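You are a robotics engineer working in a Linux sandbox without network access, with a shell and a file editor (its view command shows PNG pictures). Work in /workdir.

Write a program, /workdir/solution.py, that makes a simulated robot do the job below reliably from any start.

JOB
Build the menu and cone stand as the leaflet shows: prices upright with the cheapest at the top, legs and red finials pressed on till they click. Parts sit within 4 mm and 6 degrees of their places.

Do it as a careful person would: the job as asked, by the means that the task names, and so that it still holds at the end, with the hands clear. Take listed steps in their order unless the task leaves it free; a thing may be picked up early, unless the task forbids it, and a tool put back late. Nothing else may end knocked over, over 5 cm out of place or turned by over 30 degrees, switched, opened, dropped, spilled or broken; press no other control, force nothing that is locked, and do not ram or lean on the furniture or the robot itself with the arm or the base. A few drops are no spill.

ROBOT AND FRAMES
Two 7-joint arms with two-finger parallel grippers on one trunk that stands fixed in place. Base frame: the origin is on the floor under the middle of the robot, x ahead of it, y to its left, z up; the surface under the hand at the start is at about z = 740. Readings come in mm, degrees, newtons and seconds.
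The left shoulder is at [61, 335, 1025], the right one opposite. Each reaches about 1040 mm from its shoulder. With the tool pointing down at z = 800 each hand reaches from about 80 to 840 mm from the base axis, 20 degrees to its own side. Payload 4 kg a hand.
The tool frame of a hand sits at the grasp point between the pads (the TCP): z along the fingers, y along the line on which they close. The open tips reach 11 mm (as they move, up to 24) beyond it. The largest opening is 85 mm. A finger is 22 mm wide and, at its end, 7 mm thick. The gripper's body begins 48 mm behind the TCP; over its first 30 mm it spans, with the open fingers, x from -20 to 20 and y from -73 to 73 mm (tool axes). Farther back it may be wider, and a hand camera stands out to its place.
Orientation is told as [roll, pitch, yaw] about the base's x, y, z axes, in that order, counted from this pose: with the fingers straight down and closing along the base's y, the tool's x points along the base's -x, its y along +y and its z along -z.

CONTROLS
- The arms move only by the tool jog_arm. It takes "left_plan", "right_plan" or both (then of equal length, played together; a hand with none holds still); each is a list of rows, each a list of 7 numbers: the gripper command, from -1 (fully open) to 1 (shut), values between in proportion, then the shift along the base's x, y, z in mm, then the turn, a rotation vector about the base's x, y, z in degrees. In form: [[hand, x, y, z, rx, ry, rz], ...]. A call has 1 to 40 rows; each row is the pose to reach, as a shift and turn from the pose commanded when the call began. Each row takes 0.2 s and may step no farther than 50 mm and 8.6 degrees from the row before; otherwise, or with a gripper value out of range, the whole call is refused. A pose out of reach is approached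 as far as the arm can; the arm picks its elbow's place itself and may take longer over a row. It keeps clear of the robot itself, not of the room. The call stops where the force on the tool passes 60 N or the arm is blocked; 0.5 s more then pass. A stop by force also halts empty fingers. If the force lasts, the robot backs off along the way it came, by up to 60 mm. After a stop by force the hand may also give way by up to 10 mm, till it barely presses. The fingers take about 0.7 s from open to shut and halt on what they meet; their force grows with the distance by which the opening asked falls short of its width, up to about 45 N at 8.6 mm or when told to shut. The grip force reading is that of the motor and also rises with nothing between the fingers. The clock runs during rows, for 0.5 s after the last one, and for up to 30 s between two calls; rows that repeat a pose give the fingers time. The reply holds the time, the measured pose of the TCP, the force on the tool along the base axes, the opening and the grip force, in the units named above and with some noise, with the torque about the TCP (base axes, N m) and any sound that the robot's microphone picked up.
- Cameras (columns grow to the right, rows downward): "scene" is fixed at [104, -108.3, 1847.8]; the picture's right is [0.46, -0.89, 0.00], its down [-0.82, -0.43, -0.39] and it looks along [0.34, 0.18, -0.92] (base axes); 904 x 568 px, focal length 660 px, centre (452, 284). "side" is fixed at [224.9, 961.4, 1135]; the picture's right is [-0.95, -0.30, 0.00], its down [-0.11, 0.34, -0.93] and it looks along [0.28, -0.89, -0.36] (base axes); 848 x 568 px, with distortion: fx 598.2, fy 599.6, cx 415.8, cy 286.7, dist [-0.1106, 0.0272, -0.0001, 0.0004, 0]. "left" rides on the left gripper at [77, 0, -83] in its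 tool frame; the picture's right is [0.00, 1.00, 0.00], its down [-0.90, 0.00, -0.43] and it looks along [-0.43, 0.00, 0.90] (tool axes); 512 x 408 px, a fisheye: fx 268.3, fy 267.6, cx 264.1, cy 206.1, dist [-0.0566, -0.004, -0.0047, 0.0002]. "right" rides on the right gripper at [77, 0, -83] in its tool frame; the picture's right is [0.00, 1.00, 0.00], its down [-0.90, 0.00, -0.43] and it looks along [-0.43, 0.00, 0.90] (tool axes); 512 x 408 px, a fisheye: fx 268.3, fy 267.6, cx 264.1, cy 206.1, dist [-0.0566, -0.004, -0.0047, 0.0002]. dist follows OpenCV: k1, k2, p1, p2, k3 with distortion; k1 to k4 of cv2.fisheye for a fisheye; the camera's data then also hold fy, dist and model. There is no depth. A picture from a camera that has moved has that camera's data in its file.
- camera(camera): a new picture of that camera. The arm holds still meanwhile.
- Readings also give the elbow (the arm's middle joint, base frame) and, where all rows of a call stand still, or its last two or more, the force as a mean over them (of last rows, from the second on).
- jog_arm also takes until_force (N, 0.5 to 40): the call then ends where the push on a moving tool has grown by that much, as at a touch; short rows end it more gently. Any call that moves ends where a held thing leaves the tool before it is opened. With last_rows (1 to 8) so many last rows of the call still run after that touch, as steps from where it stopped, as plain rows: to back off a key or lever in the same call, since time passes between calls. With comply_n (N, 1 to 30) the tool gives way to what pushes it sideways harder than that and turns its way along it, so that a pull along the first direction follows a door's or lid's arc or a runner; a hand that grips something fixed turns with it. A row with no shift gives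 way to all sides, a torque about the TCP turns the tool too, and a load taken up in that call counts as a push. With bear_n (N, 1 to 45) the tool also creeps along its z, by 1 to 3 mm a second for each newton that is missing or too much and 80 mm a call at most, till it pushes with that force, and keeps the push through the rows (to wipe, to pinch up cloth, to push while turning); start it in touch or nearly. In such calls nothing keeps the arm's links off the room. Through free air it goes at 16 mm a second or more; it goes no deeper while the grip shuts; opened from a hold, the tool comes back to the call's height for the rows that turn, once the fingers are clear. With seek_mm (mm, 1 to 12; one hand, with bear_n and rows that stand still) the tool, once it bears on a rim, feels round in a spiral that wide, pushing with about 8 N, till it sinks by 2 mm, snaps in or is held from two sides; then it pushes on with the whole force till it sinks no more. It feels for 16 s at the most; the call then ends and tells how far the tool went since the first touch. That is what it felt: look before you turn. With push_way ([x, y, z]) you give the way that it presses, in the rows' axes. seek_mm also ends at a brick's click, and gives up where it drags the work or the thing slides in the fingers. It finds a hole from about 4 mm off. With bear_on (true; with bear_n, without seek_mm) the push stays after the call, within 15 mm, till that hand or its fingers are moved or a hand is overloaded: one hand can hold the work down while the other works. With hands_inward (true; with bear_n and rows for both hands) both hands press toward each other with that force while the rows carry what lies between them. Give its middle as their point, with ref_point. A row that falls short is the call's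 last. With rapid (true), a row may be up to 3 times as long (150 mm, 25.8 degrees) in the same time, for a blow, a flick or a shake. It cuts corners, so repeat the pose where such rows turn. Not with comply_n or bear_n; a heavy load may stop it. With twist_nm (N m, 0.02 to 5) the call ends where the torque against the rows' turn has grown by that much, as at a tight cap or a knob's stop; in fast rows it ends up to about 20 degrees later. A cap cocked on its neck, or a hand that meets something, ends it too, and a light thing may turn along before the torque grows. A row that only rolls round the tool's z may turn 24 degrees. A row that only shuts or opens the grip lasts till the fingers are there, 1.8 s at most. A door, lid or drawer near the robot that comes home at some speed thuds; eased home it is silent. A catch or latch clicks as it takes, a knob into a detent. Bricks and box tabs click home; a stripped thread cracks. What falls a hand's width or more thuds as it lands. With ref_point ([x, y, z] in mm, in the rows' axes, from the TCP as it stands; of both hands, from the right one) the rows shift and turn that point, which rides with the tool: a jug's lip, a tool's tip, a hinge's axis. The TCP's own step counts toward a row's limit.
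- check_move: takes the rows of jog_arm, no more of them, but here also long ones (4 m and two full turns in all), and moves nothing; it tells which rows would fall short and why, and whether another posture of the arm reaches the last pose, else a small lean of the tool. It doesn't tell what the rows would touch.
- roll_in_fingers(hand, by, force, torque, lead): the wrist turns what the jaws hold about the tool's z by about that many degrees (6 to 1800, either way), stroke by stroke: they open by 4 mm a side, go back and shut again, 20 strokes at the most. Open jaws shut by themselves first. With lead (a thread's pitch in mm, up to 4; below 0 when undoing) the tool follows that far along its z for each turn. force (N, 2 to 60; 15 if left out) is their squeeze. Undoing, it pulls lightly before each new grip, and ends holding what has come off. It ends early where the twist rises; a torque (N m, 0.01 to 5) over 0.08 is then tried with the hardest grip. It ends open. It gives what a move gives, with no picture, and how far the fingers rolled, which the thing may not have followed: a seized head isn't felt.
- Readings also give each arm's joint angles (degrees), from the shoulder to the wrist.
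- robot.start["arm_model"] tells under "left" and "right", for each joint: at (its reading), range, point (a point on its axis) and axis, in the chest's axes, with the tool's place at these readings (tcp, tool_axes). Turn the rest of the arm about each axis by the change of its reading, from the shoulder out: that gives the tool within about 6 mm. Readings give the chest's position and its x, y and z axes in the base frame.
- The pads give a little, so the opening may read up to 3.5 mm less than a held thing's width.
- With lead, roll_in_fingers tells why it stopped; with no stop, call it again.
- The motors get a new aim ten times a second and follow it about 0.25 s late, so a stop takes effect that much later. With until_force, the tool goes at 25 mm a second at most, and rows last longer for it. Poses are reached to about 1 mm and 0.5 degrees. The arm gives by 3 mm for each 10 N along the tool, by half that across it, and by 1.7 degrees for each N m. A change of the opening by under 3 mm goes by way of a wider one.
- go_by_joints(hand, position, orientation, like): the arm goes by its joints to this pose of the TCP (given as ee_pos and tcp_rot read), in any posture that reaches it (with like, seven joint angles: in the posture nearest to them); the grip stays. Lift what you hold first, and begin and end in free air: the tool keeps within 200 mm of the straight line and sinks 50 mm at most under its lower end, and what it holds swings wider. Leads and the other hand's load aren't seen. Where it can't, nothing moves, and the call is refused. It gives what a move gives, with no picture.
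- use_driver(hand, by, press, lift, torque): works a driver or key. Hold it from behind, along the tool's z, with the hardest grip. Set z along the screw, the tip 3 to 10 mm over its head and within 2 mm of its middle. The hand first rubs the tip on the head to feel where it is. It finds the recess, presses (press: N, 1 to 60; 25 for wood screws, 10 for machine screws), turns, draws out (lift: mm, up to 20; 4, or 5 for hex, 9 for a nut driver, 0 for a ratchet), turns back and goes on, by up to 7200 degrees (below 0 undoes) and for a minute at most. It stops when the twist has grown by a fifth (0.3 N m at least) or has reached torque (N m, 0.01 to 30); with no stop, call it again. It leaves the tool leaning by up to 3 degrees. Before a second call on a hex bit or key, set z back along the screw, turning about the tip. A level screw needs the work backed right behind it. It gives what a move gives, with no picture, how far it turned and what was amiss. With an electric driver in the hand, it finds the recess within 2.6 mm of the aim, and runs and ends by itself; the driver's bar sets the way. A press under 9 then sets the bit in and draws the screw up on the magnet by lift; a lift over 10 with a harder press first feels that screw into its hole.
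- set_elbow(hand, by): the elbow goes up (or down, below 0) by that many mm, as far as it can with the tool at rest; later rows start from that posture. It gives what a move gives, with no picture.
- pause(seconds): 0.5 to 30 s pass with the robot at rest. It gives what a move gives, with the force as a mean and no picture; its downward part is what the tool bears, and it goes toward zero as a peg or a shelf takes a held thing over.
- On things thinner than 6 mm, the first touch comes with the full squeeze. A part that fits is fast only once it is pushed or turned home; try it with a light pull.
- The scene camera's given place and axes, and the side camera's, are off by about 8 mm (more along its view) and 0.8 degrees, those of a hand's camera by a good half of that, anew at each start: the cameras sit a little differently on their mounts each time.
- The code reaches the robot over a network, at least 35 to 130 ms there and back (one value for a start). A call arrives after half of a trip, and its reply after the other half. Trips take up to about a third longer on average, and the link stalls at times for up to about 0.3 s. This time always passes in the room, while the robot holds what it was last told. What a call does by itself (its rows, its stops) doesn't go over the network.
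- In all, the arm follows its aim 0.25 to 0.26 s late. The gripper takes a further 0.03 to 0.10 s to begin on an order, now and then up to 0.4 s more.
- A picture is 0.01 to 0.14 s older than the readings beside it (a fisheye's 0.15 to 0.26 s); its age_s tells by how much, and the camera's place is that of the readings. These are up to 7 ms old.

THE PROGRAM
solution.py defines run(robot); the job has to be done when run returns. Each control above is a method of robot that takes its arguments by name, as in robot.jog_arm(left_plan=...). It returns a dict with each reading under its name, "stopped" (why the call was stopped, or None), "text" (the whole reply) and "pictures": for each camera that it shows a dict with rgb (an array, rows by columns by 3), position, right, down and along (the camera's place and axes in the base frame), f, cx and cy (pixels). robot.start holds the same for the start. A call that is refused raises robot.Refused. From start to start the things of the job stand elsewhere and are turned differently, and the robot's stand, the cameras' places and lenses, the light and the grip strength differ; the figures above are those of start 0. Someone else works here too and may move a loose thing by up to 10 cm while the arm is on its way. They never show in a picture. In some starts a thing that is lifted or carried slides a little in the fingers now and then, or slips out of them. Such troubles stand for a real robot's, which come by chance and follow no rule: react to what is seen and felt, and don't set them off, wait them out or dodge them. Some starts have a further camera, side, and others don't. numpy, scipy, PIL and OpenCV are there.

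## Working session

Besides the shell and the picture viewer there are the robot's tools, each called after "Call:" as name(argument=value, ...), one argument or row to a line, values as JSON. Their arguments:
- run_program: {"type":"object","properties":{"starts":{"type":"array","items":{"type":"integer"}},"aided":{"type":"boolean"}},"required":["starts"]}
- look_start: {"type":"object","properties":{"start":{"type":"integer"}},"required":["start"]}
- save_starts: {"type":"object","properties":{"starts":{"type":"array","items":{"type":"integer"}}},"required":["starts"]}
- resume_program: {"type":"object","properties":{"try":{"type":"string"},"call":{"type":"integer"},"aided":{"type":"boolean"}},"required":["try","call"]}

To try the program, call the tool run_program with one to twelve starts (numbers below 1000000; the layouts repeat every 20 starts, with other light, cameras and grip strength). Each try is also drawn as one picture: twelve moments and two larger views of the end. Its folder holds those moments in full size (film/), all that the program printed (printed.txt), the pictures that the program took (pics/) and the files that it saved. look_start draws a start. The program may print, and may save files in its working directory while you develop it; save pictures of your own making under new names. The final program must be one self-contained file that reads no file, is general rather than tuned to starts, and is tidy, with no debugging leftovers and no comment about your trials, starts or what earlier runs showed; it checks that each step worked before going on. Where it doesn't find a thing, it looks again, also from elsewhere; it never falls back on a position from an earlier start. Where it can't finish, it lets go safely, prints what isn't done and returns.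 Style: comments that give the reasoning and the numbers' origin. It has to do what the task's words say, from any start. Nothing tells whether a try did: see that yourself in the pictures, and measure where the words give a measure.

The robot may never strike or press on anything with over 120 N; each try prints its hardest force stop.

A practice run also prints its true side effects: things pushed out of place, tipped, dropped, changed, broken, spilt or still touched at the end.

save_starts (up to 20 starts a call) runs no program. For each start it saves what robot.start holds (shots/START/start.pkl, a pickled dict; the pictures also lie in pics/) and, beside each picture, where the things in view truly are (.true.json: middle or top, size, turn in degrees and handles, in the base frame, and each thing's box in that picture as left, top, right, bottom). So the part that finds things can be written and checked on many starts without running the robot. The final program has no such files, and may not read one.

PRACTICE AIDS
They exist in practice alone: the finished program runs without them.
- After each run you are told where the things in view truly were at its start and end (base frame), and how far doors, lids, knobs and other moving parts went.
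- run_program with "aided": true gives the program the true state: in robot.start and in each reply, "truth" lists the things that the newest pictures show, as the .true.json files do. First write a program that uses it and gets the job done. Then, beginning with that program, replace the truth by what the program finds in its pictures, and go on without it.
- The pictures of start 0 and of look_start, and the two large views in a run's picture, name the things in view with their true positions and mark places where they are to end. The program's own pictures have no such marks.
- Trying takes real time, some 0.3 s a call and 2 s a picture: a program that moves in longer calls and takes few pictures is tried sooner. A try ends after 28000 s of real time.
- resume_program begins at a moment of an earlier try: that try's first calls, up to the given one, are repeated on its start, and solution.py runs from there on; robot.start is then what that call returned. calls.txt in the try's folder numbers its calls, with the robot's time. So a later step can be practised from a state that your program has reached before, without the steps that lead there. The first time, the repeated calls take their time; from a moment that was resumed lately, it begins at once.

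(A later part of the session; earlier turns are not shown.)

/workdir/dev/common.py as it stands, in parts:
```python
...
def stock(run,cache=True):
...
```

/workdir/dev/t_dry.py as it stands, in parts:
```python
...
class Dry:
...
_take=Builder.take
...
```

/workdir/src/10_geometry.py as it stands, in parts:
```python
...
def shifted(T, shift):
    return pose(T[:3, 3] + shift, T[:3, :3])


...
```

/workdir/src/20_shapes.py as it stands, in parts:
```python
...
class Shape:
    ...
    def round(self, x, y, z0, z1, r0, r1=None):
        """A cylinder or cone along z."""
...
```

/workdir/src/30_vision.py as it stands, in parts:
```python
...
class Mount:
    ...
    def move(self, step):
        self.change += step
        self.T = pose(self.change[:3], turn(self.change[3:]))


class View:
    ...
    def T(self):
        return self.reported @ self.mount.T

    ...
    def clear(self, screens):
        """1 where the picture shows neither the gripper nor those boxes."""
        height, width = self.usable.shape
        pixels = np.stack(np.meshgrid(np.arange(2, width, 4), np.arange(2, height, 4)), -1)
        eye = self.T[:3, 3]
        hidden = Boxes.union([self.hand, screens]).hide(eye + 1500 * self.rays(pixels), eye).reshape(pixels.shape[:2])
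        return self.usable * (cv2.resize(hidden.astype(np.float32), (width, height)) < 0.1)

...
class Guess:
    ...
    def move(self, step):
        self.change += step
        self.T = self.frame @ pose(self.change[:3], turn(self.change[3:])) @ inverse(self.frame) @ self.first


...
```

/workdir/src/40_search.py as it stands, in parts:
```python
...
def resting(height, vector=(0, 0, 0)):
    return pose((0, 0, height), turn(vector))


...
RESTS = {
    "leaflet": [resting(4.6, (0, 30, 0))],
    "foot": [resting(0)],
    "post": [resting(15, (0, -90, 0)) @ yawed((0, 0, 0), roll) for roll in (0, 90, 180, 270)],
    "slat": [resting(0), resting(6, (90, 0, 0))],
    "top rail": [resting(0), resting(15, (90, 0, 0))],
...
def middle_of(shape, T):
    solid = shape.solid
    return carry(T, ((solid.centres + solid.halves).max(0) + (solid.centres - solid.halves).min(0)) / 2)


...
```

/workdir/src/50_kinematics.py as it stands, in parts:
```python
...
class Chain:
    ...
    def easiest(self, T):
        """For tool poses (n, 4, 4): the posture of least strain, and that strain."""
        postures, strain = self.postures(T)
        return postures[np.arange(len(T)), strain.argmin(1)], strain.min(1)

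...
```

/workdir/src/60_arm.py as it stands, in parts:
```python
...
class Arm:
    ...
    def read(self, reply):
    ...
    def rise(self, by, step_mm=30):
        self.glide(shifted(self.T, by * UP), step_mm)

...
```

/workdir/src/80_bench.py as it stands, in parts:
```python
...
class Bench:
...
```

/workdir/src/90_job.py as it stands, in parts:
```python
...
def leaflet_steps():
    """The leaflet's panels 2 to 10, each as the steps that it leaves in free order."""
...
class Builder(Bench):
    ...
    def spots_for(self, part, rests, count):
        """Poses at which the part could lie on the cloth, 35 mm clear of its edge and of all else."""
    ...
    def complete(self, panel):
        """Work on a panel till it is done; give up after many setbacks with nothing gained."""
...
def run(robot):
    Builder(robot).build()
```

```bash
cd /workdir; cat src/90_job.py
```

```text
# ======================================================================
# The job
# ======================================================================

# seat: the part's pose in the foot's frame. entry: how far above it the part first meets a rim.
Step = collections.namedtuple("Step", "name seat entry")

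CONE_TIP = 33.5         # a cone stands on the trough's floor


def leaflet_steps():
    """The leaflet's panels 2 to 10, each as the steps that it leaves in free order."""
    shoulder = FOOT_TOP + POST_TOP
    rail = FOOT_TOP + LEG_TOP + 1
    panels = [[Step("post", yawed((s * SOCKET_X, SOCKET_Y, FOOT_TOP), 90 + 90 * s), TENON) for s in (-1, 1)]]
    for i, shade in enumerate(SLAT_SHADES):
        height = FOOT_TOP + GROOVE_END + i * SLAT_HEIGHT
        panels.append([Step(f"{shade} slat", pose((0, SOCKET_Y, height)), shoulder - height)])
    return panels + [
        [Step("top rail", pose((0, SOCKET_Y, shoulder)), PIN)],
        [Step("finial", pose((s * SOCKET_X, SOCKET_Y, shoulder + RAIL_HEIGHT + 1)), PIN - RAIL_HEIGHT - 1) for s in (-1, 1)],
        [Step("leg", pose((s * PEG_X, PEG_Y, FOOT_TOP + 0.5)), PEG) for s in (-1, 1)],
        [Step("trough", pose((0, PEG_Y, FOOT_TOP - RECESS_DEPTH)), RECESS_DEPTH)],
        [Step("cone rail", pose((0, PEG_Y, rail)), LEG_PIN)],
        # The middle cone goes first, as the fingers would not fit between the outer two.
        [Step("cone", pose((0, PEG_Y, CONE_TIP)), rail + 15 - CONE_TIP)],
        [Step("cone", pose((s * CONE_HOLE_X, PEG_Y, CONE_TIP)), rail + 15 - CONE_TIP) for s in (-1, 1)]]


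# The parts that a kind is put onto, where that is not the foot.
SUPPORTS = {"slat": "post", "top rail": "post", "finial": "post", "cone rail": "leg", "cone": "cone rail"}

# The points of a part that have to find their way in.
TIPS = {"post": [(0, 0, -TENON)], "slat": [(-96, 0, 0), (96, 0, 0)], "top rail": [(-105, 0, 0), (105, 0, 0)],
        "cone rail": [(-116, 0, 0), (116, 0, 0)], "trough": [(-90, 0, 0), (90, 0, 0)]}

# The move that an errand begins with, and what follows: a step, a meeting with the other hand,
# or neither, if the part is only put down for a new grasp.
Errand = collections.namedtuple("Errand", "cost part move step meeting", defaults=(None, None))


class Builder(Bench):
    # -- planning ---------------------------------------------------------

    def spots_for(self, part, rests, count):
        """Poses at which the part could lie on the cloth, 35 mm clear of its edge and of all else."""
        others = Boxes.union([FIXTURES.at(pose(-100 * UP)), self.things(part)])
        rests = itertools.cycle(shifted(rest, -middle_of(part.shape, rest) * [1, 1, 0]) for rest in rests)
        spots = []
        for (x, y, yaw), rest in zip(self.dice.uniform((280, -480, 0), (720, 480, 360), (30 * count, 3)), rests):
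            T = yawed((x, y, TABLE_Z), yaw) @ rest
            skin = carry(T, part.shape.skin)
            if (len(spots) < count and others.clearance(np.c_[skin, np.zeros(len(skin))], 36).min() > 35
                    and min(cv2.pointPolygonTest(self.table, p, True) for p in skin[::3, :2].tolist()) > 35):
                spots.append(T)
        return spots

    def relays(self, part, step, room, rests):
        """First moves of the easiest pairs of moves, with a new grasp between them."""
        end = self.foot.T @ step.seat
        spots = self.spots_for(part, rests, 150)
        if part.kind == "post":     # stood in its socket back to front, a post can be taken from above
            spots.append(end @ yawed((0, 0, 0), 180))
        if not spots:
            return []
        starts = stances(part.kind, part.T, taking=True)
        second = link_costs(self.arms, part.kind, stances(part.kind, end, setting=True), step.entry + 10, spots, room)
        i = (second + link_costs(self.arms, part.kind, starts, CLOSE, spots, room)).argmin()
        # Each further grasp is a chance for a mishap, so it has to be well worth it.
        return [Errand(move.cost + second[i] + 2 + 3 * part.relays, part, move)
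                for move in moves_between(self.arms, part.kind, starts, stances(part.kind, spots[i]), CLOSE, room)
                if np.isfinite(second[i])]

    def rescues(self, part, step, room):
        """For a part that has fallen awkwardly: a change of hands, or a relay in another rest."""
        if part.kind in ("slat", "top rail") and part.T[2, 2] < 0.7:
            return [Errand(meeting.cost, part, meeting.move, meeting=meeting)
                    for pair in (self.arms, self.arms[::-1])
                    for meeting in meetings(*pair, part.kind, stances(part.kind, part.T, taking=True), room, self.dice)]
        return self.relays(part, step, room, RESTS[part.kind])

    def choose(self, steps, whim):
        """The easiest errand toward one of these steps; with some whim, now and then another one."""
        pairs = [(part, step, Boxes.union([FIXTURES, self.things(part)])) for step in steps for part in self.parts
                 if part.name == step.name and part.step is None]
        errands = [Errand(move.cost, part, move, step) for part, step, room in pairs for move in moves_between(
            self.arms, part.kind, stances(part.kind, part.T, taking=True),
            stances(part.kind, self.foot.T @ step.seat, setting=True), step.entry + 10, room)]
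        if all(errand.cost > 2.5 for errand in errands):
            errands += [errand for part, step, room in pairs
                        for errand in self.relays(part, step, room, RESTS[part.kind][:1])]
        errands = errands or [errand for pair in pairs for errand in self.rescues(*pair)]
        if not errands:
            raise Setback(f"no hand can bring the {steps[0].name} to its place")
        return min(errands, key=lambda errand: errand.cost + whim * self.dice.random())

    # -- taking and putting down --------------------------------------------

    def grip(self, arm, part, grasp):
        # Card is held with about 20 N, all else with the whole force.
        arm.set_fingers(grasp.width - 8 if part.kind == "cone" else 0)
        if abs(arm.opening - grasp.width) > 5:
            return False
        # The pads have centred and squared the part; along them it lies where it was seen.
        seen, meant = inverse(arm.T) @ part.T, inverse(grasp.tool)
        swing = turn_of(seen[:3, :3] @ meant[:3, :3].T)[1]
        contact = carry(grasp.tool, (0, 0, 14))
        hold = turned(meant, swing * Y, 14 * Z)
        arm.hold = arm.taken = shifted(hold, (carry(seen, contact) - carry(hold, contact)) * [1, 0, 1])
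        arm.load, arm.heard, arm.slid, arm.gripped, part.seat = part, "", False, arm.opening, None
        return True

    def take(self, part, move):
        arm, grasp = move.arm, move.grasp
        self.clear_for(arm)
        part.T = move.start.T
        arm.asked = spread_for(grasp.width)

        def tool_at(height):
            return shifted(part.T @ move.start.tilt @ grasp.tool, height * UP)

        arm.travel(arm.hover(tool_at(CLOSE), HOVER, self.room(arm)), self.room(arm), [tool_at(CLOSE), tool_at(0)])
        self.confirm(part, arm.picture())
        arm.glide(tool_at(CLOSE))
        self.confirm(part, arm.picture())
        arm.align(tool_at(CLOSE - 5), [(0, 0, 20)], 1.2)
        if arm.lower(arm.T[2, 3] - tool_at(0)[2, 3], 6) or not self.grip(arm, part, grasp):
            part.lose()
            self.let_go(arm, CLOSE, spread_for(grasp.width))
            raise Setback(f"the fingers missed the {part.name}")
        arm.withdraw(CLOSE, HOVER, self.room(arm))
        self.measure_hold(arm, arm.picture())

    def let_go(self, arm, rise, opening=None):
        arm.load = None
        arm.set_fingers(opening or spread_for(arm.gripped))
        arm.withdraw(rise, HOVER, self.room(arm))

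    def put_down(self, arm, end):
        """On the table, to be grasped anew."""
        part = arm.load
        T = end @ inverse(arm.hold)
        arm.travel(arm.hover(shifted(T, CLOSE * UP), HOVER, self.room(arm)), self.room(arm), [shifted(T, CLOSE * UP), T])
        self.measure_hold(arm, arm.picture())
        arm.glide(shifted(end, 25 * UP) @ inverse(arm.hold))
        arm.lower(25 if part.kind == "cone" else 36, 3)
        self.let_go(arm, CLOSE)
        part.T = end
        self.confirm(part, arm.picture())

    def hand_over(self, giver, taker, grasp, T):
        part = giver.load
        giver.travel(T @ inverse(giver.hold), self.room(giver))
        self.measure_hold(giver, giver.picture())
        taker.asked = spread_for(grasp.width)
        T = part.T
        taker.travel(backed(T @ grasp.tool, CLOSE + HOVER), self.room(taker), [backed(T @ grasp.tool, CLOSE)])
        for distance in (CLOSE, CLOSE - 5):
            # The two arms disagree by a millimetre or two, and the part may have slid in the giver's fingers.
            view = taker.picture()
            guess = Guess(part.shape, T, T @ grasp.tool, [3, 3, 1, 1, 1, 2], giver.boxes)
            fit([guess], [view], 8)
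            note("meet", guess.change, round(guess.firmness, 2), round(guess.support, 2))  # dev
            T = guess.T if is_shown(part, guess, [view]) else T
            taker.glide(backed(T @ grasp.tool, distance), 15)
        met = taker.feel((T @ grasp.tool)[:3, 3] - taker.T[:3, 3], 4)
        part.T = T
        got = not met and self.grip(taker, part, grasp)
        leaving = giver if got else taker
        leaving.load = None
        leaving.set_fingers(spread_for(giver.gripped if got else grasp.width))
        leaving.glide(backed(leaving.T, CLOSE + HOVER), 20)
        self.park(leaving)
        if not got:
            raise Setback(f"the {taker.side} hand did not get the {part.name}")

    def free_hands(self):
        """Put down what a hand still holds, in its usual rest if the grasp allows that."""
        for arm in self.arms:
            part = arm.load
            for rests in (RESTS[part.kind][:1], RESTS[part.kind]) if part else ():
                # Lifted by 8 mm for the test, as the part may sit deeper in the fingers than was planned.
                spots = [Stance(shifted(like, 8 * UP), np.eye(4), gap(like, part.T)[0] / 200)
                         for spot in self.spots_for(part, rests, 100) for like in likenesses(part.kind, spot)]
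                cost = efforts(arm, spots, [Grasp(inverse(arm.hold), arm.gripped, 0)], CLOSE,
                               Boxes.union([FIXTURES, self.things(part)]))[:, 0]
                if np.isfinite(cost).any():
                    self.clear_for(arm)
                    self.put_down(arm, shifted(spots[cost.argmin()].T, -8 * UP))
                    break
            if arm.load:
                raise Setback(f"there is no room to put the {part.name} down")
            if arm.opening < 5:     # shut on nothing after a slip
                arm.set_fingers(40)

    # -- fitting parts in -----------------------------------------------------

    def supports(self, part, seat):
        found = [other for other in self.parts if other.kind == SUPPORTS.get(part.kind) and other.seat is not None]
        if part.kind == "finial":
            return sorted(found, key=lambda post: abs(post.seat[0, 3] - seat[0, 3]))[:1]
        return found

    def goal(self, seat, entry, supports):
        """The seat, moved as far as the supports stand off their own at the height of the entry."""
        T = self.foot.T @ seat
        if supports:
            tops = [(0, 0, seat[2, 3] + entry - part.seat[2, 3]) for part in supports]
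            meant = np.array([carry(self.foot.T @ part.seat, top) for part, top in zip(supports, tops)])
            found = np.array([carry(part.T, top) for part, top in zip(supports, tops)])
            if len(supports) == 2:
                T = turned(T, (heading(found[1] - found[0]) - heading(meant[1] - meant[0])) * UP, T[:3, 3])
            T = shifted(T, (found - meant).mean(0) * [1, 1, 0])
        return T

    def fit_in(self, arm, end, entry):
        part = arm.load
        seat = inverse(self.foot.T) @ end.T
        supports = self.supports(part, seat)
        tips = TIPS.get(part.kind, [(0, 0, 0)])
        clicks = part.kind in ("leg", "finial")

        def tool_at(height):
            return shifted(self.goal(seat, entry, supports), height * UP) @ end.tilt @ inverse(arm.hold)

        def height():
            return (carry(part.T, tips) - carry(self.foot.T @ seat, tips))[:, 2].mean()

        def home():
            # The trough creeps up in the fingers, which then meet the foot first; it drops the last few mm.
            return "snap" in arm.heard if clicks else height() < (9 if part.kind == "trough" else min(0.55 * entry, 10))

        arm.travel(arm.hover(tool_at(entry + 10), HOVER - 10, self.room(arm)), self.room(arm),
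                   [tool_at(entry + 10), tool_at(0)])
        for attempt in range(3):
            views = []
            for over in (12, None):
                views.append(arm.picture())
                self.measure_hold(arm, views[-1], pushed=attempt > 0)
                guesses = self.measure_stand(arm, views, supports)
                if over:
                    arm.glide(tool_at(entry + over + 6 * arm.slid), 15)
            error = arm.align(tool_at(entry + 5 + 6 * arm.slid), carry(arm.hold, tips), 0.4)
            if part.kind == "cone":     # pushed from below, a cone would jump out of the fingers
                arm.lower(height() - 1.5, 3)
            else:
                arm.lower(height() + 8 + 6 * arm.slid, 5)
            first = height()  # dev
            if not home() and part.kind not in ("cone", "trough"):
                arm.jog([arm.T] * 3, bear_n=20 if clicks else 10, seek_mm=3, push_way=[0, 0, -1])
                arm.lower(max(height(), 0) + 8, 6)
            if clicks and height() < entry / 2:
                arm.lower(30, 15)
            note("in", home(), f"al {error:.1f} h {first:.1f} {height():.1f}", arm.heard, "stand", [f"{g.firmness:.2f}" for g in guesses], guesses[0].change[[0, 1, 5]])  # dev
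            if home():
                break
            arm.withdraw(entry + 12 - height(), HOVER - 10, self.room(arm))
        else:
            part.missed = middle_of(part.shape, part.T)
            raise Setback(f"the {part.name} does not go in")
        self.let_go(arm, min(entry + 10, 120))
        part.seat, part.T = seat, self.foot.T @ seat
        if not clicks:
            self.check_seated(part, arm.picture())

    # -- the whole job --------------------------------------------------------

    def recover(self, part, steps):
        """Find a missing part. If it has dropped into an open seat that needs no press, its step is done."""
        self.look_for(part, [self.foot.T @ step.seat for step in steps])
        for step in steps if part.kind not in ("leg", "finial") else ():
            for like in likenesses(part.kind, self.foot.T @ step.seat):
                distance, angle = gap(part.T, like)
                if distance < 5 and angle < 9:
                    part.seat, part.step = inverse(self.foot.T) @ like, step

    def advance(self, steps, whim):
        if self.leaflet.T is None:
            self.look_for(self.leaflet)
        if self.foot.T is None or self.foot.missed is not None:
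            self.look_for_foot()
        for part in self.parts:
            if part.name == steps[0].name and part.step is None and (part.T is None or part.missed is not None):
                return self.recover(part, steps)
        cost, part, move, step, meeting = self.choose(steps, whim)
        note("==", part.name, move.arm.side, round(cost, 1), "" if step else "MEET" if meeting else "RELAY", round(abs(move.arm.q[2])))  # dev
        self.take(part, move)
        if step:
            self.fit_in(move.arm, move.end, step.entry)
            part.step = step
            return
        part.relays += 1
        if meeting:
            self.hand_over(move.arm, meeting.taker, meeting.grasp, meeting.T)
        elif move.end.T[2, 3] > TABLE_Z + FOOT_TOP - 1:
            self.fit_in(move.arm, move.end, TENON)
        else:
            self.put_down(move.arm, move.end.T)

    def complete(self, panel):
        """Work on a panel till it is done; give up after many setbacks with nothing gained."""
        setbacks = collections.Counter()
        while True:
            steps = [step for step in panel if all(part.step is not step for part in self.parts)]
            if not steps:
                return True
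            if setbacks[len(steps)] > 7:
                return False
            try:
                self.free_hands()
                self.advance(steps, 0.7 * int(setbacks[len(steps)]))
                setbacks[len(steps)] += 0.25
            except Setback as trouble:
                setbacks[len(steps)] += 1
                note("SETBACK", trouble)  # dev

    def begin(self):
        for arm in self.arms:
            arm.rise(max(0, 1075 - arm.T[2, 3]))
            arm.mind_elbow()
        self.take_stock(self.survey())

    def build(self):
        self.begin()
        panels = leaflet_steps()
        while panels and self.complete(panels[0]):
            panels.pop(0)
        self.free_hands()
        for arm in self.arms:
            self.park(arm)
        if panels:
            print("Not done:", ", ".join(panel[0].name for panel in panels))


def run(robot):
    Builder(robot).build()
```

```bash
cd /workdir; cat dev/common.py dev/rec.py dev/x_job.py dev/t_dry.py
```

```text
import glob,pickle,sys,os,json,time
for f in sorted(glob.glob('/workdir/src/[0-9]*.py')):
    exec(compile(open(f).read(),f,'exec'))
np.set_printoptions(precision=2,suppress=True,linewidth=170)
def tool_of(r,side): return pose(r[side+'_ee_pos'],Rotation.from_euler('xyz',r[side+'_tcp_rot'],degrees=True).as_matrix()@TOOL_DOWN)
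def load_views(run,mounts=None):
    log=pickle.load(open(f'/workdir/runs/{run}/log.pkl','rb'))
    mounts=mounts or {k:Mount(5,.6) if k in('left','right') else Mount(10,1) for k in('left','right','scene','side')}
    out=[];last=None
    for i,(n,k,r) in enumerate(log):
        if 'left_ee_pos' in r:last=r
        for cam,p in r['pictures'].items():
            if 'rgb' not in p and 'jpg' in p: p['rgb']=cv2.imdecode(p['jpg'],1)
            if cam in('left','right'):
                p={**p,'position':(tool_of(last,cam)@CAMERA)[:3,3]};v=View(p,mounts[cam],finger_boxes(last[cam+'_opening']).grown(1).at(tool_of(last,cam)));v.tool=tool_of(last,cam);v.opening=last[cam+'_opening']
            else: v=View(p,mounts[cam])
            v.cam=cam;v.call=i;out.append(v)
    return out,mounts
def draw(v,items,s=2,boxes=None):
    im=cv2.resize(v.rgb,None,fx=s,fy=s,interpolation=cv2.INTER_CUBIC)
    for it in items:
        sh,T,o=(it.shape,it.T,it.others) if isinstance(it,Guess) else it
        P,px,n,_,_=v.edge_samples(sh,T,o or Boxes())
        if not len(P):continue
        off,st=v.edges_across(px,n,2);good=(st*(abs(off)<.9)).max(1)>.4
        for p,g in zip(px,good): cv2.circle(im,tuple(np.rint((p+.5)*s-.5).astype(int).tolist()),1 if s>2 else 0,(0,255,0) if g else (255,0,255),-1)
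    if boxes is not None:
        for p in v.project(boxes.skin(3)): cv2.circle(im,tuple(np.rint((p+.5)*s-.5).astype(int).tolist()),0,(255,255,0),-1)
    return im[::-1,::-1].copy() if v.fisheye else im
def sheet(ims,c,out='/workdir/dev/t.png'):
    h=max(i.shape[0] for i in ims);w=max(i.shape[1] for i in ims)
    W=np.zeros((h*((len(ims)+c-1)//c),w*c,3),'u1')
    for k,i in enumerate(ims): W[k//c*h:k//c*h+i.shape[0],k%c*w:k%c*w+i.shape[1]]=i
    cv2.imwrite(out,W[...,::-1])
def truth(s):
    seen={}
    for f in sorted(glob.glob(f'/workdir/shots/{s}/pics/*.true.json')):
        for t in json.load(open(f))['things']: seen[(t['name'],tuple(t['centre']))]=t
    return list(seen.values())
def start_views(s):
    d=pickle.load(open(f'/workdir/shots/{s}/start.pkl','rb'));out={}
    for cam,p in d['pictures'].items():
        out[cam]=View(p,Mount(5,.6),finger_boxes(85).grown(2).at(tool_of(d,cam)) if cam in('left','right') else None)
    return out,d
COLS=np.array([(0,60,0),(255,255,255),(255,255,0),(255,128,0),(128,0,255),(110,60,20),(255,150,200),(0,0,255),(220,180,120),(255,0,0)])
def shade_im(S): return (S@COLS/255).clip(0,255).astype('u1')

class Fake:
    def __init__(s,st): s.start=st
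def stock(run,cache=True):
    f=f'/workdir/dev/cache_{run}.pkl'
    log=pickle.load(open(f'/workdir/runs/{run}/log.pkl','rb'))
    b=Bench(Fake(log[0][2]))
    if cache and os.path.exists(f):
        Ts,ms,b.table=pickle.load(open(f,'rb'))
        for p,T in zip(b.parts,Ts):p.T=T
        for a,m in zip(b.arms,ms):a.mount.move(m)
        return b
    views,_=load_views(run,{**{a.side:a.mount for a in b.arms},'scene':Mount(10,1),'side':Mount(10,1)})
    b.take_stock([v for v in views if v.fisheye and v.call>0][:12])
    pickle.dump(([p.T for p in b.parts],[a.mount.change for a in b.arms],b.table),open(f,'wb'))
    return b

class Replay:
    """feeds a log back to the program"""
    class Refused(Exception): pass
    class Diverged(BaseException): pass
    def __init__(s,run):
        s.log=pickle.load(open(f'/workdir/runs/{run}/log.pkl','rb'));s.start=s.log[0][2];s.n=0
    def __getattr__(s,name):
        def g(**kw):
            s.n+=1
            if s.n>=len(s.log): raise s.Diverged('end')
            n,k,r=s.log[s.n]
            if n!=name or set(k)!=set(kw): raise s.Diverged((s.n,n,name))
            if 'refused' in r: raise s.Refused(r['refused'])
            r=dict(r);r['pictures']={c:{**p,'rgb':cv2.imdecode(p['jpg'],1)} for c,p in r['pictures'].items()}
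            return r
        return g

def restore(R,s,cls=None):
    b=(cls or Bench)(R)
    for p,(n,T,seat,g) in zip(b.parts,s['parts']): p.T,p.seat=T,seat
    for a,(T,q,o,ask,l,h,m) in zip(b.arms,s['arms']):
        a.T,a.q,a.opening,a.asked,a.hold=T,q,o,ask,h;a.load=None if l is None else b.parts[l];a.mount.move(m)
    for a,t,c in zip(b.arms,s.get('taken',()),s.get('cloth',())): a.taken,a.mount.cloth=t,c
    b.table=s.get('table')
    for a,g in zip(b.arms,s.get('gripped',())): a.gripped=g
    return b,b.arms[s['side']=='right']
def view_at(R,n,arm):
    p=R.log[n][2]['pictures'][arm.side];p={**p,'rgb':cv2.imdecode(p['jpg'],1),'position':(arm.T@CAMERA)[:3,3]}
    return View(p,arm.mount,finger_boxes(arm.opening).grown(1).at(arm.T))
def note(*a):
    if os.environ.get('V'): print(*a)


class Rec:
    """dev only: logs every call, and the program's state at every picture"""
    def __init__(s,robot):
        s._r=robot;s.log=[('start',{},robot.start)];s.start=robot.start;s.Refused=robot.Refused;s.n=0;s.snaps=[];s.bench=None
    def __getattr__(s,n):
        f=getattr(s._r,n)
        def g(**kw):
            try: r=f(**kw)
            except s.Refused as e:
                s.n+=1;s.log.append((n,kw,{'refused':str(e),'text':str(e),'pictures':{}}));raise
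            s.n+=1
            c=dict(r);c['pictures']={k:{**{a:b for a,b in p.items() if a!='rgb'},'jpg':cv2.imencode('.png',np.ascontiguousarray(p['rgb']))[1]} for k,p in r['pictures'].items()}
            s.log.append((n,kw,c))
            if n=='camera' and s.bench:
                b=s.bench
                s.snaps.append(dict(n=s.n,tag='pic',side=kw['camera'],table=b.table,parts=[(p.name,p.T,p.seat,None) for p in b.parts],
                    arms=[(a.T,a.q,a.opening,a.asked,b.parts.index(a.load) if a.load else None,a.hold,a.mount.change.copy()) for a in b.arms],
                    taken=[a.taken for a in b.arms],gripped=[a.gripped for a in b.arms],cloth=[a.mount.cloth for a in b.arms]))
            return r
        return g
    def save(s):
        import pickle
        pickle.dump(s.log,open('log.pkl','wb'));pickle.dump(s.snaps,open('snaps.pkl','wb'))


_REC = None
_NOTES = []


def note(*a):
    np.set_printoptions(precision=1, suppress=True, linewidth=170)
    _NOTES.append(f"[{_REC.n}] " + " ".join(map(str, a)))
    if a[0] == "SETBACK":
        print(_NOTES[-1])


def run(robot):
    global _REC
    _REC = robot = Rec(robot)
    try:
        robot.bench = Builder(robot)
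        robot.bench.build()
    finally:
        robot.save()
        open("notes.txt", "w").write("\n".join(_NOTES) + "\n")
# dry run of the executor against a perfect kinematic robot: finds crashes and planning failures
exec(open('/workdir/dev/common.py').read())
def note(*a):
    if a[0]=='SETBACK' or '-v' in sys.argv: print(*a,flush=True)
class Dry:
    class Refused(Exception): pass
    def __init__(s,b): s.b=b;s.rows=0
    def rep(s,**k):
        r={'stopped':None,**k}
        for a in s.b.arms:
            T=getattr(a,'_T',a.T);r.update({a.side+'_ee_pos':T[:3,3],a.side+'_tcp_rot':Rotation.from_matrix(T[:3,:3]@TOOL_DOWN).as_euler('xyz',degrees=True),a.side+'_joint angles':getattr(a,'_q',a.q),a.side+'_opening':getattr(a,'_o',85),a.side+'_contact_force':[0,0,0],a.side+'_torque':[0,0,0]})
        return r
    def jog_arm(s,**k):
        a=s.b.arms['right_plan' in k];rows=np.array(k[a.side+'_plan']);assert len(rows)<=40;s.rows+=len(rows)+2.5
        prev=a.T;q=a.q
        for r in rows:
            T=pose(a.T[:3,3]+r[1:4],turn(r[4:])@a.T[:3,:3]);d,g=gap(T,prev);assert d<50 and g<8.6,(d,g);prev=T
            q=a.chain.polish(q[None],T[None])[0][0]
        if 'until_force' in k and a.load and a.load.kind!='cone' and len(rows)>1: T=shifted(T,5*UP)
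        a._T=T;e=a.easiest(T);a._q=q if not np.isfinite(a.chain.strain(e)) or abs(e-q).max()>100 else a.chain.polish(e[None],T[None])[0][0]
        a._o=a.asked if a.asked>s.width else s.width
        return s.rep(heard='snap')
    def check_move(s,**k): return {}
    def set_elbow(s,**k): return s.rep()
    def pause(s,**k): return s.rep()
    width=0
class G: firmness=support=1;change=np.zeros(6);sure=True
Arm.picture=lambda s:None
Bench.confirm=lambda *a:None;Bench.measure_hold=lambda *a:G;Bench.measure_stand=lambda *a:[G];Bench.survey=lambda s:[];Bench.take_stock=lambda s,v:0
fit=lambda *a,**k:None
_take=Builder.take
def take(s,part,move): s.robot.width=move.grasp.width;_take(s,part,move)
Builder.take=take
for run in sys.argv[1:]:
    if run[0]=='-':continue
    b=stock(run);b.__class__=Builder;b.robot=Dry(b);t0=time.time()
    for a in b.arms:a.robot=b.robot
    b.build();print(run,[p.name for p in b.parts[2:] if p.step is None],'rows s',b.robot.rows*.2,round(time.time()-t0),flush=True)
```

```bash
cd /workdir; export OMP_NUM_THREADS=1 OPENBLAS_NUM_THREADS=1
python3 - <<'E'
s=open('dev/t_dry.py').read()
s=s.replace("e=a.easiest(T);","e=a.chain.easiest(T[None])[0][0];")
s=s.replace("a._o=a.asked if a.asked>s.width else s.width","a._o=max(a.asked,getattr(a,'_w',0))")
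s=s.replace("""_take=Builder.take
def take(s,part,move): s.robot.width=move.grasp.width;_take(s,part,move)
Builder.take=take""","""_grip=Builder.grip
def grip(s,arm,part,grasp): arm._w=grasp.width;return _grip(s,arm,part,grasp)
Builder.grip=grip
Bench.check_seated=lambda *a:None;is_shown=lambda *a:True""")
s=s.replace("for run in sys.argv[1:]:\n    if run[0]=='-':continue\n    b=stock(run);b.__class__=Builder;b.robot=Dry(b);t0=time.time()\n    for a in b.arms:a.robot=b.robot\n",
"def dry(run):\n    b=stock(run);b.__class__=Builder;b.robot=Dry(b)\n    for a in b.arms:a.robot=b.robot\n    return b\nfor run in sys.argv[1:] if not globals().get('LIB') else ():\n    if run[0]=='-':continue\n    b=dry(run);t0=time.time()\n")
open('dev/t_dry.py','w').write(s)
E
(python3 dev/t_dry.py 005_start0 006_start7 006_start8 006_start19 006_start1 2>&1 | tail -20) &
(python3 dev/t_dry.py 006_start13 007_start2 007_start3 007_start16 007_start15 2>&1 | tail -20); wait
```

```text
Traceback (most recent call last):
  File "/workdir/dev/t_dry.py", line 42, in <module>
    b.build();print(run,[p.name for p in b.parts[2:] if p.step is None],'rows s',b.robot.rows*.2,round(time.time()-t0),flush=True)
    ~~~~~~~^^
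  File "/workdir/src/90_job.py", line 326, in build
    while panels and self.complete(panels[0]):
                     ~~~~~~~~~~~~~^^^^^^^^^^^
  File "/workdir/src/90_job.py", line 311, in complete
    self.advance(steps, 0.7 * int(setbacks[len(steps)]))
    ~~~~~~~~~~~~^^^^^^^^^^^^^^^^^^^^^^^^^^^^^^^^^^^^^^^^
  File "/workdir/src/90_job.py", line 289, in advance
    self.fit_in(move.arm, move.end, step.entry)
    ~~~~~~~~~~~^^^^^^^^^^^^^^^^^^^^^^^^^^^^^^^^
  File "/workdir/src/90_job.py", line 239, in fit_in
    self.measure_hold(arm, views[-1], pushed=attempt > 0)
    ~~~~~~~~~~~~~~~~~^^^^^^^^^^^^^^^^^^^^^^^^^^^^^^^^^^^^
TypeError: <lambda>() got an unexpected keyword argument 'pushed'
Traceback (most recent call last):
  File "/workdir/dev/t_dry.py", line 42, in <module>
    b.build();print(run,[p.name for p in b.parts[2:] if p.step is None],'rows s',b.robot.rows*.2,round(time.time()-t0),flush=True)
    ~~~~~~~^^
  File "/workdir/src/90_job.py", line 326, in build
    while panels and self.complete(panels[0]):
                     ~~~~~~~~~~~~~^^^^^^^^^^^
  File "/workdir/src/90_job.py", line 311, in complete
    self.advance(steps, 0.7 * int(setbacks[len(steps)]))
    ~~~~~~~~~~~~^^^^^^^^^^^^^^^^^^^^^^^^^^^^^^^^^^^^^^^^
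  File "/workdir/src/90_job.py", line 289, in advance
    self.fit_in(move.arm, move.end, step.entry)
    ~~~~~~~~~~~^^^^^^^^^^^^^^^^^^^^^^^^^^^^^^^^
  File "/workdir/src/90_job.py", line 239, in fit_in
    self.measure_hold(arm, views[-1], pushed=attempt > 0)
    ~~~~~~~~~~~~~~~~~^^^^^^^^^^^^^^^^^^^^^^^^^^^^^^^^^^^^
TypeError: <lambda>() got an unexpected keyword argument 'pushed'
```

```bash
cd /workdir; export OMP_NUM_THREADS=1 OPENBLAS_NUM_THREADS=1
sed -i 's/Bench.measure_hold=lambda \*a:G/Bench.measure_hold=lambda *a,**k:G/' dev/t_dry.py
(python3 dev/t_dry.py 005_start0 006_start7 006_start8 006_start19 006_start1 2>&1 | tail -20) &
(python3 dev/t_dry.py 006_start13 007_start2 007_start3 007_start16 007_start15 2>&1 | tail -20); wait
```

```text
005_start0 [] rows s 611.0 121
006_start7 [] rows s 629.7 116
006_start8 [] rows s 578.1 97
006_start19 [] rows s 592.8000000000001 102
006_start1 [] rows s 549.9 73
006_start13 [] rows s 547.8000000000001 76
007_start2 [] rows s 589.7 158
007_start3 [] rows s 615.6 118
007_start16 [] rows s 589.9 102
007_start15 [] rows s 566.2 84
```

```bash
cd /workdir; export OMP_NUM_THREADS=1 OPENBLAS_NUM_THREADS=1
cat > dev/t_fall.py <<'E'
# dry run of single steps from fallen poses
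LIB=True
exec(open('/workdir/dev/t_dry.py').read())
LOG=[]
def note(*a):
    if a[0] in('SETBACK','=='): LOG.append(' '.join(map(str,a[1:])))
def seat_until(b,name):
    for panel in leaflet_steps():
        if panel[0].name==name: return panel
        for st in panel:
            p=next(p for p in b.parts if p.name==st.name and p.step is None);p.step=st;p.seat=st.seat;p.T=b.foot.T@st.seat
cases=[('purple slat',resting(6,(90,0,0))),('purple slat',resting(22,(180,0,0))),('top rail',resting(15,(90,0,0))),('leg',resting(12,(0,90,0))),
 ('finial',resting(10.5,(0,81,0))),('finial',shifted(resting(0,(0,150,0)),[0,0,12.8+10.8])),('post',RESTS['post'][1]),('post',RESTS['post'][2]),('cone',RESTS['cone'][0])]
sel=os.environ.get('K')
for run in sys.argv[1:]:
  for name,rest in cases:
    if sel and not name.endswith(tuple(sel.split(','))):continue
    for rep in range(2):
        b=dry(run);b.dice=np.random.default_rng(rep+5);panel=seat_until(b,name)[:1];LOG.clear();t0=time.time()
        ps=[p for p in b.parts if p.name==name]
        for p in ps[1:]: p.step=1
        p=ps[0];p.T=b.spots_for(p,[rest],5)[0];m=middle_of(p.shape,p.T)
        for a in b.arms:a.rise(max(0,1075-a.T[2,3]))
        ok=b.complete(panel);print(run[4:],name,rest[2,:3],m[:2].round(),ok,round(time.time()-t0),'|'.join(LOG).replace(name,'')[:200],flush=True)
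E
(python3 dev/t_fall.py 005_start0 2>&1 | tail -30) &
(python3 dev/t_fall.py 006_start19 2>&1 | tail -30); wait
```

```text
start19 purple slat [0. 1. 0.] [530. 292.] True 24  left 1.9 MEET 31| right 0.0  0
start19 purple slat [0. 1. 0.] [ 625. -434.] True 22  right 2.0 MEET 31| right 0.0  0
start19 purple slat [ 0.  0. -1.] [530. 292.] True 21  left 2.6 MEET 31| right 0.0  0
start19 purple slat [ 0.  0. -1.] [ 625. -434.] True 21  right 2.6 MEET 31| right 0.0  0
start19 top rail [0. 1. 0.] [386. 232.] True 24  right 2.1 MEET 31| right 0.0  0
start19 top rail [0. 1. 0.] [614.  38.] True 18  left 2.3 MEET 31| right 0.0  0
start19 leg [-1.  0.  0.] [634. 296.] True 3  right 1.6  31
start19 leg [-1.  0.  0.] [ 625. -434.] True 97  right 5.0 RELAY 31| right 1.5  0
start19 finial [-0.99  0.    0.16] [634. 296.] True 2  right 1.9  31
start19 finial [-0.99  0.    0.16] [ 625. -434.] True 50  right 3.9 RELAY 31| right 0.4  17
start19 finial [-0.5   0.   -0.87] [634. 296.] True 60  left 5.9 RELAY 31| right 1.5  0
start19 finial [-0.5   0.   -0.87] [ 625. -434.] True 60  right 6.0 RELAY 31| right 1.5  19
Traceback (most recent call last):
  File "/workdir/dev/t_fall.py", line 22, in <module>
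    p=ps[0];p.T=b.spots_for(p,[rest],5)[0];m=middle_of(p.shape,p.T)
                ~~~~~~~~~~~~~~~~~~~~~~~^^^
IndexError: list index out of range
start0 purple slat [0. 1. 0.] [ 578. -422.] True 20  right 1.9 MEET 0| left 0.0  0
start0 purple slat [0. 1. 0.] [ 693. -421.] True 29  right 2.0 MEET 0| left 0.0  0
start0 purple slat [ 0.  0. -1.] [ 578. -422.] True 22  right 2.5 MEET 0| left 0.0  0
start0 purple slat [ 0.  0. -1.] [ 693. -421.] True 24  right 2.6 MEET 0| left 0.0  0
start0 top rail [0. 1. 0.] [471. 455.] True 23  left 2.1 MEET 68| right 0.0  0
start0 top rail [0. 1. 0.] [445. 468.] True 20  left 2.3 MEET 68| right 0.0  0
start0 leg [-1.  0.  0.] [634. 296.] True 3  right 1.6  0
start0 leg [-1.  0.  0.] [445. 468.] True 3  right 1.6  0
start0 finial [-0.99  0.    0.16] [634. 296.] True 2  left 1.5  68
start0 finial [-0.99  0.    0.16] [445. 468.] True 2  left 1.5  68
start0 finial [-0.5   0.   -0.87] [634. 296.] True 116  left 5.0 RELAY 68| left 1.5  0
start0 finial [-0.5   0.   -0.87] [445. 468.] True 108  left 5.0 RELAY 68| left 1.5  0
start0 post [ 0. -1.  0.] [ 591. -479.] True 7  right 5.3  0
start0 post [ 0. -1.  0.] [ 693. -421.] True 12  right 4.1 RELAY 0| right 0.0  0
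start0 post [-1. -0.  0.] [ 591. -479.] True 9  right 7.4 RELAY 0| left 0.1  0
start0 post [-1. -0.  0.] [ 693. -421.] False 70 no hand can bring the  to its place|no hand can bring the  to its place|no hand can bring the  to its place|no hand can bring the  to its place|no hand can bring the  to its place|no hand can bring th
start0 cone [-0.98  0.    0.2 ] [ 406. -428.] True 3  left 0.1  68
start0 cone [-0.98  0.    0.2 ] [445. 468.] True 2  right 0.1  0
```

```bash
cd /workdir; export OMP_NUM_THREADS=1 OPENBLAS_NUM_THREADS=1; ls runs | tr '\n' ' '; cat dev/t_moves.py dev/crop.py dev/pics.py dev/calls.py; python3 - <<'E'
import json,glob
d=json.load(open(sorted(glob.glob('/workdir/shots/0/pics/*scene*.true.json'))[0]))
for t in d['things']:
    if 'finial' in t['name'] or 'pink' in t['name']: print(t)
E
ls runs/009_start21; du -sh runs; df -h /workdir | tail -1
```

```text
002_start0 003_start0 004_start0 005_start0 005_start8 006_start1 006_start13 006_start19 006_start2 006_start7 006_start8 007_start12 007_start15 007_start16 007_start2 007_start3 007_start4 007_start6 007_start9 008_start0 008_start3 009_start21 009_start22 009_start23 009_start24 009_start25 009_start27 009_start28 009_start30 009_start31 009_start33 009_start36 009_start39 # when do the things move (by truth), while not held?
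import pickle,sys,numpy as np
for run in sys.argv[1:]:
    log=pickle.load(open(f'/workdir/runs/{run}/log.pkl','rb'))
    known=[]
    print('---',run)
    for i,(n,k,r) in enumerate(log):
        tr=r.get('truth')
        if not tr or not r['pictures']: continue
        out=[]
        for t in tr:
            c=np.array(t['centre'])
            same=[x for x in known if x['name']==t['name']]
            near=[x for x in same if np.linalg.norm(np.array(x['centre'])-c)<4]
            if near: near[0].update(t);continue
            known.append(dict(t))
            if i>0 and c[2]<775 and 'foot' not in t['name'] or (i>0 and 'foot' in t['name']): out.append(f"{t['name']} {t['centre']} y{t['yaw']:.0f} t{t['tilt']}")
        if out: print(i,'; '.join(out))
# crop.py out-cols  run:call:x,y,z:size ...
exec(open('/workdir/dev/common.py').read())
ims=[];Rs={}
for a in sys.argv[2:]:
    run,n,p,size=a.split(':');lo,_,hi=n.partition('-');p=np.array(p.split(','),float);size=float(size)
    if run not in Rs: Rs[run]=Replay(run),pickle.load(open(f'/workdir/runs/{run}/snaps.pkl','rb'))
    R,snaps=Rs[run]
    for s in snaps:
        if not int(lo)<=s['n']<=int(hi or lo): continue
        b,arm=restore(R,s);v=view_at(R,s['n'],arm);px=v.project(p[None])[0]
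        if not v.shows(p[None])[1][0]: continue
        h=size*268/np.linalg.norm(v.T[:3,3]-p);k=150/h
        im=cv2.warpAffine(v.rgb,np.array([[-k,0,150+k*px[0]],[0,-k,150+k*px[1]]]),(300,300),flags=cv2.INTER_CUBIC)
        cv2.putText(im,f"{run[-2:]} {s['n']}",(4,14),0,.5,(255,255,0));ims.append(im)
sheet(ims,int(sys.argv[1]))
import pickle,sys,numpy as np,cv2
# pics.py run cols scale calls...
log=pickle.load(open(f'/workdir/runs/{sys.argv[1]}/log.pkl','rb'));c=int(sys.argv[2]);s=float(sys.argv[3]);ims=[]
for a in sys.argv[4:]:
    lo,_,hi=a.partition('-')
    for i in range(int(lo),int(hi or lo)+1):
        for cam,p in log[i][2]['pictures'].items():
            im=p['rgb'] if 'rgb' in p else cv2.imdecode(p['jpg'],1)
            if cam in('left','right'): im=im[::-1,::-1]
            im=cv2.resize(im,None,fx=s,fy=s,interpolation=cv2.INTER_CUBIC if s>1 else cv2.INTER_AREA)
            cv2.putText(im,f'{i} {cam}',(4,14),0,.5,(255,255,0));ims.append(im)
h=max(i.shape[0] for i in ims);w=max(i.shape[1] for i in ims)
W=np.zeros((h*((len(ims)+c-1)//c),w*c,3),'u1')
for k,i in enumerate(ims): W[k//c*h:k//c*h+i.shape[0],k%c*w:k%c*w+i.shape[1]]=i
cv2.imwrite('/workdir/dev/t.png',W[...,::-1])
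import pickle,sys,numpy as np
log=pickle.load(open(f'/workdir/runs/{sys.argv[1]}/log.pkl','rb'))
a=int(sys.argv[2]) if len(sys.argv)>2 else 0;b=int(sys.argv[3]) if len(sys.argv)>3 else len(log)
for i,(n,k,r) in list(enumerate(log))[a:b]:
    if n=='pause': continue
    side='left' if 'left_plan' in k or k.get('hand')=='left' else 'right' if 'right_plan' in k or k.get('hand')=='right' else None
    o={x:y for x,y in k.items() if 'plan' not in x and x not in('hand','push_way')}
    pl=k.get(f'{side}_plan')
    s=f"{i} {n[:3]} {(side or '')[:1]} {o or ''} "+(f"{len(pl)}r {np.round(pl[-1],1).tolist()} " if pl else '')
    if n=='check_move': s+=r['text'][:250].replace('\n',' ')
    elif side: s+=f"t={r['t']} p={r[side+'_ee_pos']} r={r[side+'_tcp_rot']} F={np.round(r.get(side+'_mean force',r[side+'_contact_force'])).tolist()} o={r[side+'_opening']} g={r[side+'_grasp_force']:.0f}"+(f" q={np.round(r[side+'_joint angles']).tolist()}" if len(sys.argv)>4 else '')
    if r.get('stopped'): s+=' '+r['stopped'].split('):')[-1].split(';')[0][:45]
    if r.get('heard'): s+=' HEARD '+str(r['heard'])
    print(s.replace(', ',',').replace('.0,',',').replace('.0]',']').replace("'",""))
{'name': 'pink price slat', 'centre': [533.0, 408.0, 751.0], 'size': [193.0, 12.0, 22.0], 'yaw': -99.0, 'tilt': 0, 'foot_top_z': [740.0, 762.0], 'box': [276, 170, 359, 233]}
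{'name': 'red finial', 'centre': [290.0, -266.0, 752.0], 'size': [25.0, 25.0, 25.0], 'yaw': -137.0, 'tilt': 0, 'foot_top_z': [740.0, 765.0], 'box': [589, 488, 606, 505]}
calls.txt
film
film.png
log.pkl
notes.txt
pics
printed.txt
snaps.pkl
solution.py
1.7G	runs
/dev/vda        252G  3.2G   78G   4% /
```

```bash
cd /workdir; export OMP_NUM_THREADS=1 OPENBLAS_NUM_THREADS=1; python3 - <<'E'
import pickle,glob
for f in sorted(glob.glob('runs/00[89]*/log.pkl')):
    log=pickle.load(open(f,'rb'));last=None;out=[]
    for i,(n,k,r) in enumerate(log):
        for t in r.get('truth') or []:
            if 'finial' in t['name'] and t['tilt']>20 and t['centre'][2]<760 and r['pictures']: out.append((i,t['centre'],t['tilt'],t['yaw']))
    if out: print(f,out[:3],len(out),[o[0] for o in out])
E
```

```text
runs/009_start36/log.pkl [(508, [485.0, 188.0, 752.0], 81, -15.0), (513, [485.0, 188.0, 752.0], 81, -15.0), (516, [485.0, 188.0, 752.0], 81, -15.0)] 50 [508, 513, 516, 522, 526, 529, 541, 544, 556, 559, 569, 576, 582, 586, 589, 595, 599, 602, 610, 614, 617, 623, 627, 630, 639, 643, 646, 654, 659, 663, 667, 670, 676, 681, 684, 691, 694, 702, 705, 715, 721, 727, 731, 735, 741, 744, 750, 754, 757, 767]
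```

```bash
cd /workdir; export OMP_NUM_THREADS=1 OPENBLAS_NUM_THREADS=1; python3 dev/crop.py 5 009_start36:500-600:485,188,752:22; grep -n -A14 "finial" runs/009_start36/notes.txt | sed -n 1,40p | cut -c1-150
```

```text
43:[407] == finial right 0.1   17
44-[434] in True al 0.4 h -0.3 -0.5 snap stand ['0.65', '0.60'] [ 0.1  0.1 -0. ]
45-[436] SETBACK the right arm was held up: None
46:[436] == finial right 0.4   17
47-[464] in False al 0.7 h 9.1 7.4  stand ['0.50', '0.35'] [ 0.2 -0.1 -0. ]
48-[478] in False al 0.2 h 10.9 2.9  stand ['0.49', '0.29'] [-0.  -0.2 -0.2]
49-[479] SETBACK the right arm was held up: None
50-[483] hold unsure 0.26 0.28
51-[483] slid [ 5.6  0.3 -4.7  1. ] 10 0.32 0.56
52-[484] SETBACK the right arm was held up: None
53-[484] SETBACK the right arm finds no way
54-[484] SETBACK the right arm finds no way
55-[490] SETBACK the right arm finds no way
56-[492] SETBACK the right arm was held up: None
57-[498] SETBACK the right arm finds no way
58-[498] SETBACK the right arm finds no way
59-[498] SETBACK the right arm finds no way
60-[508] == trough right 0.0   2
```

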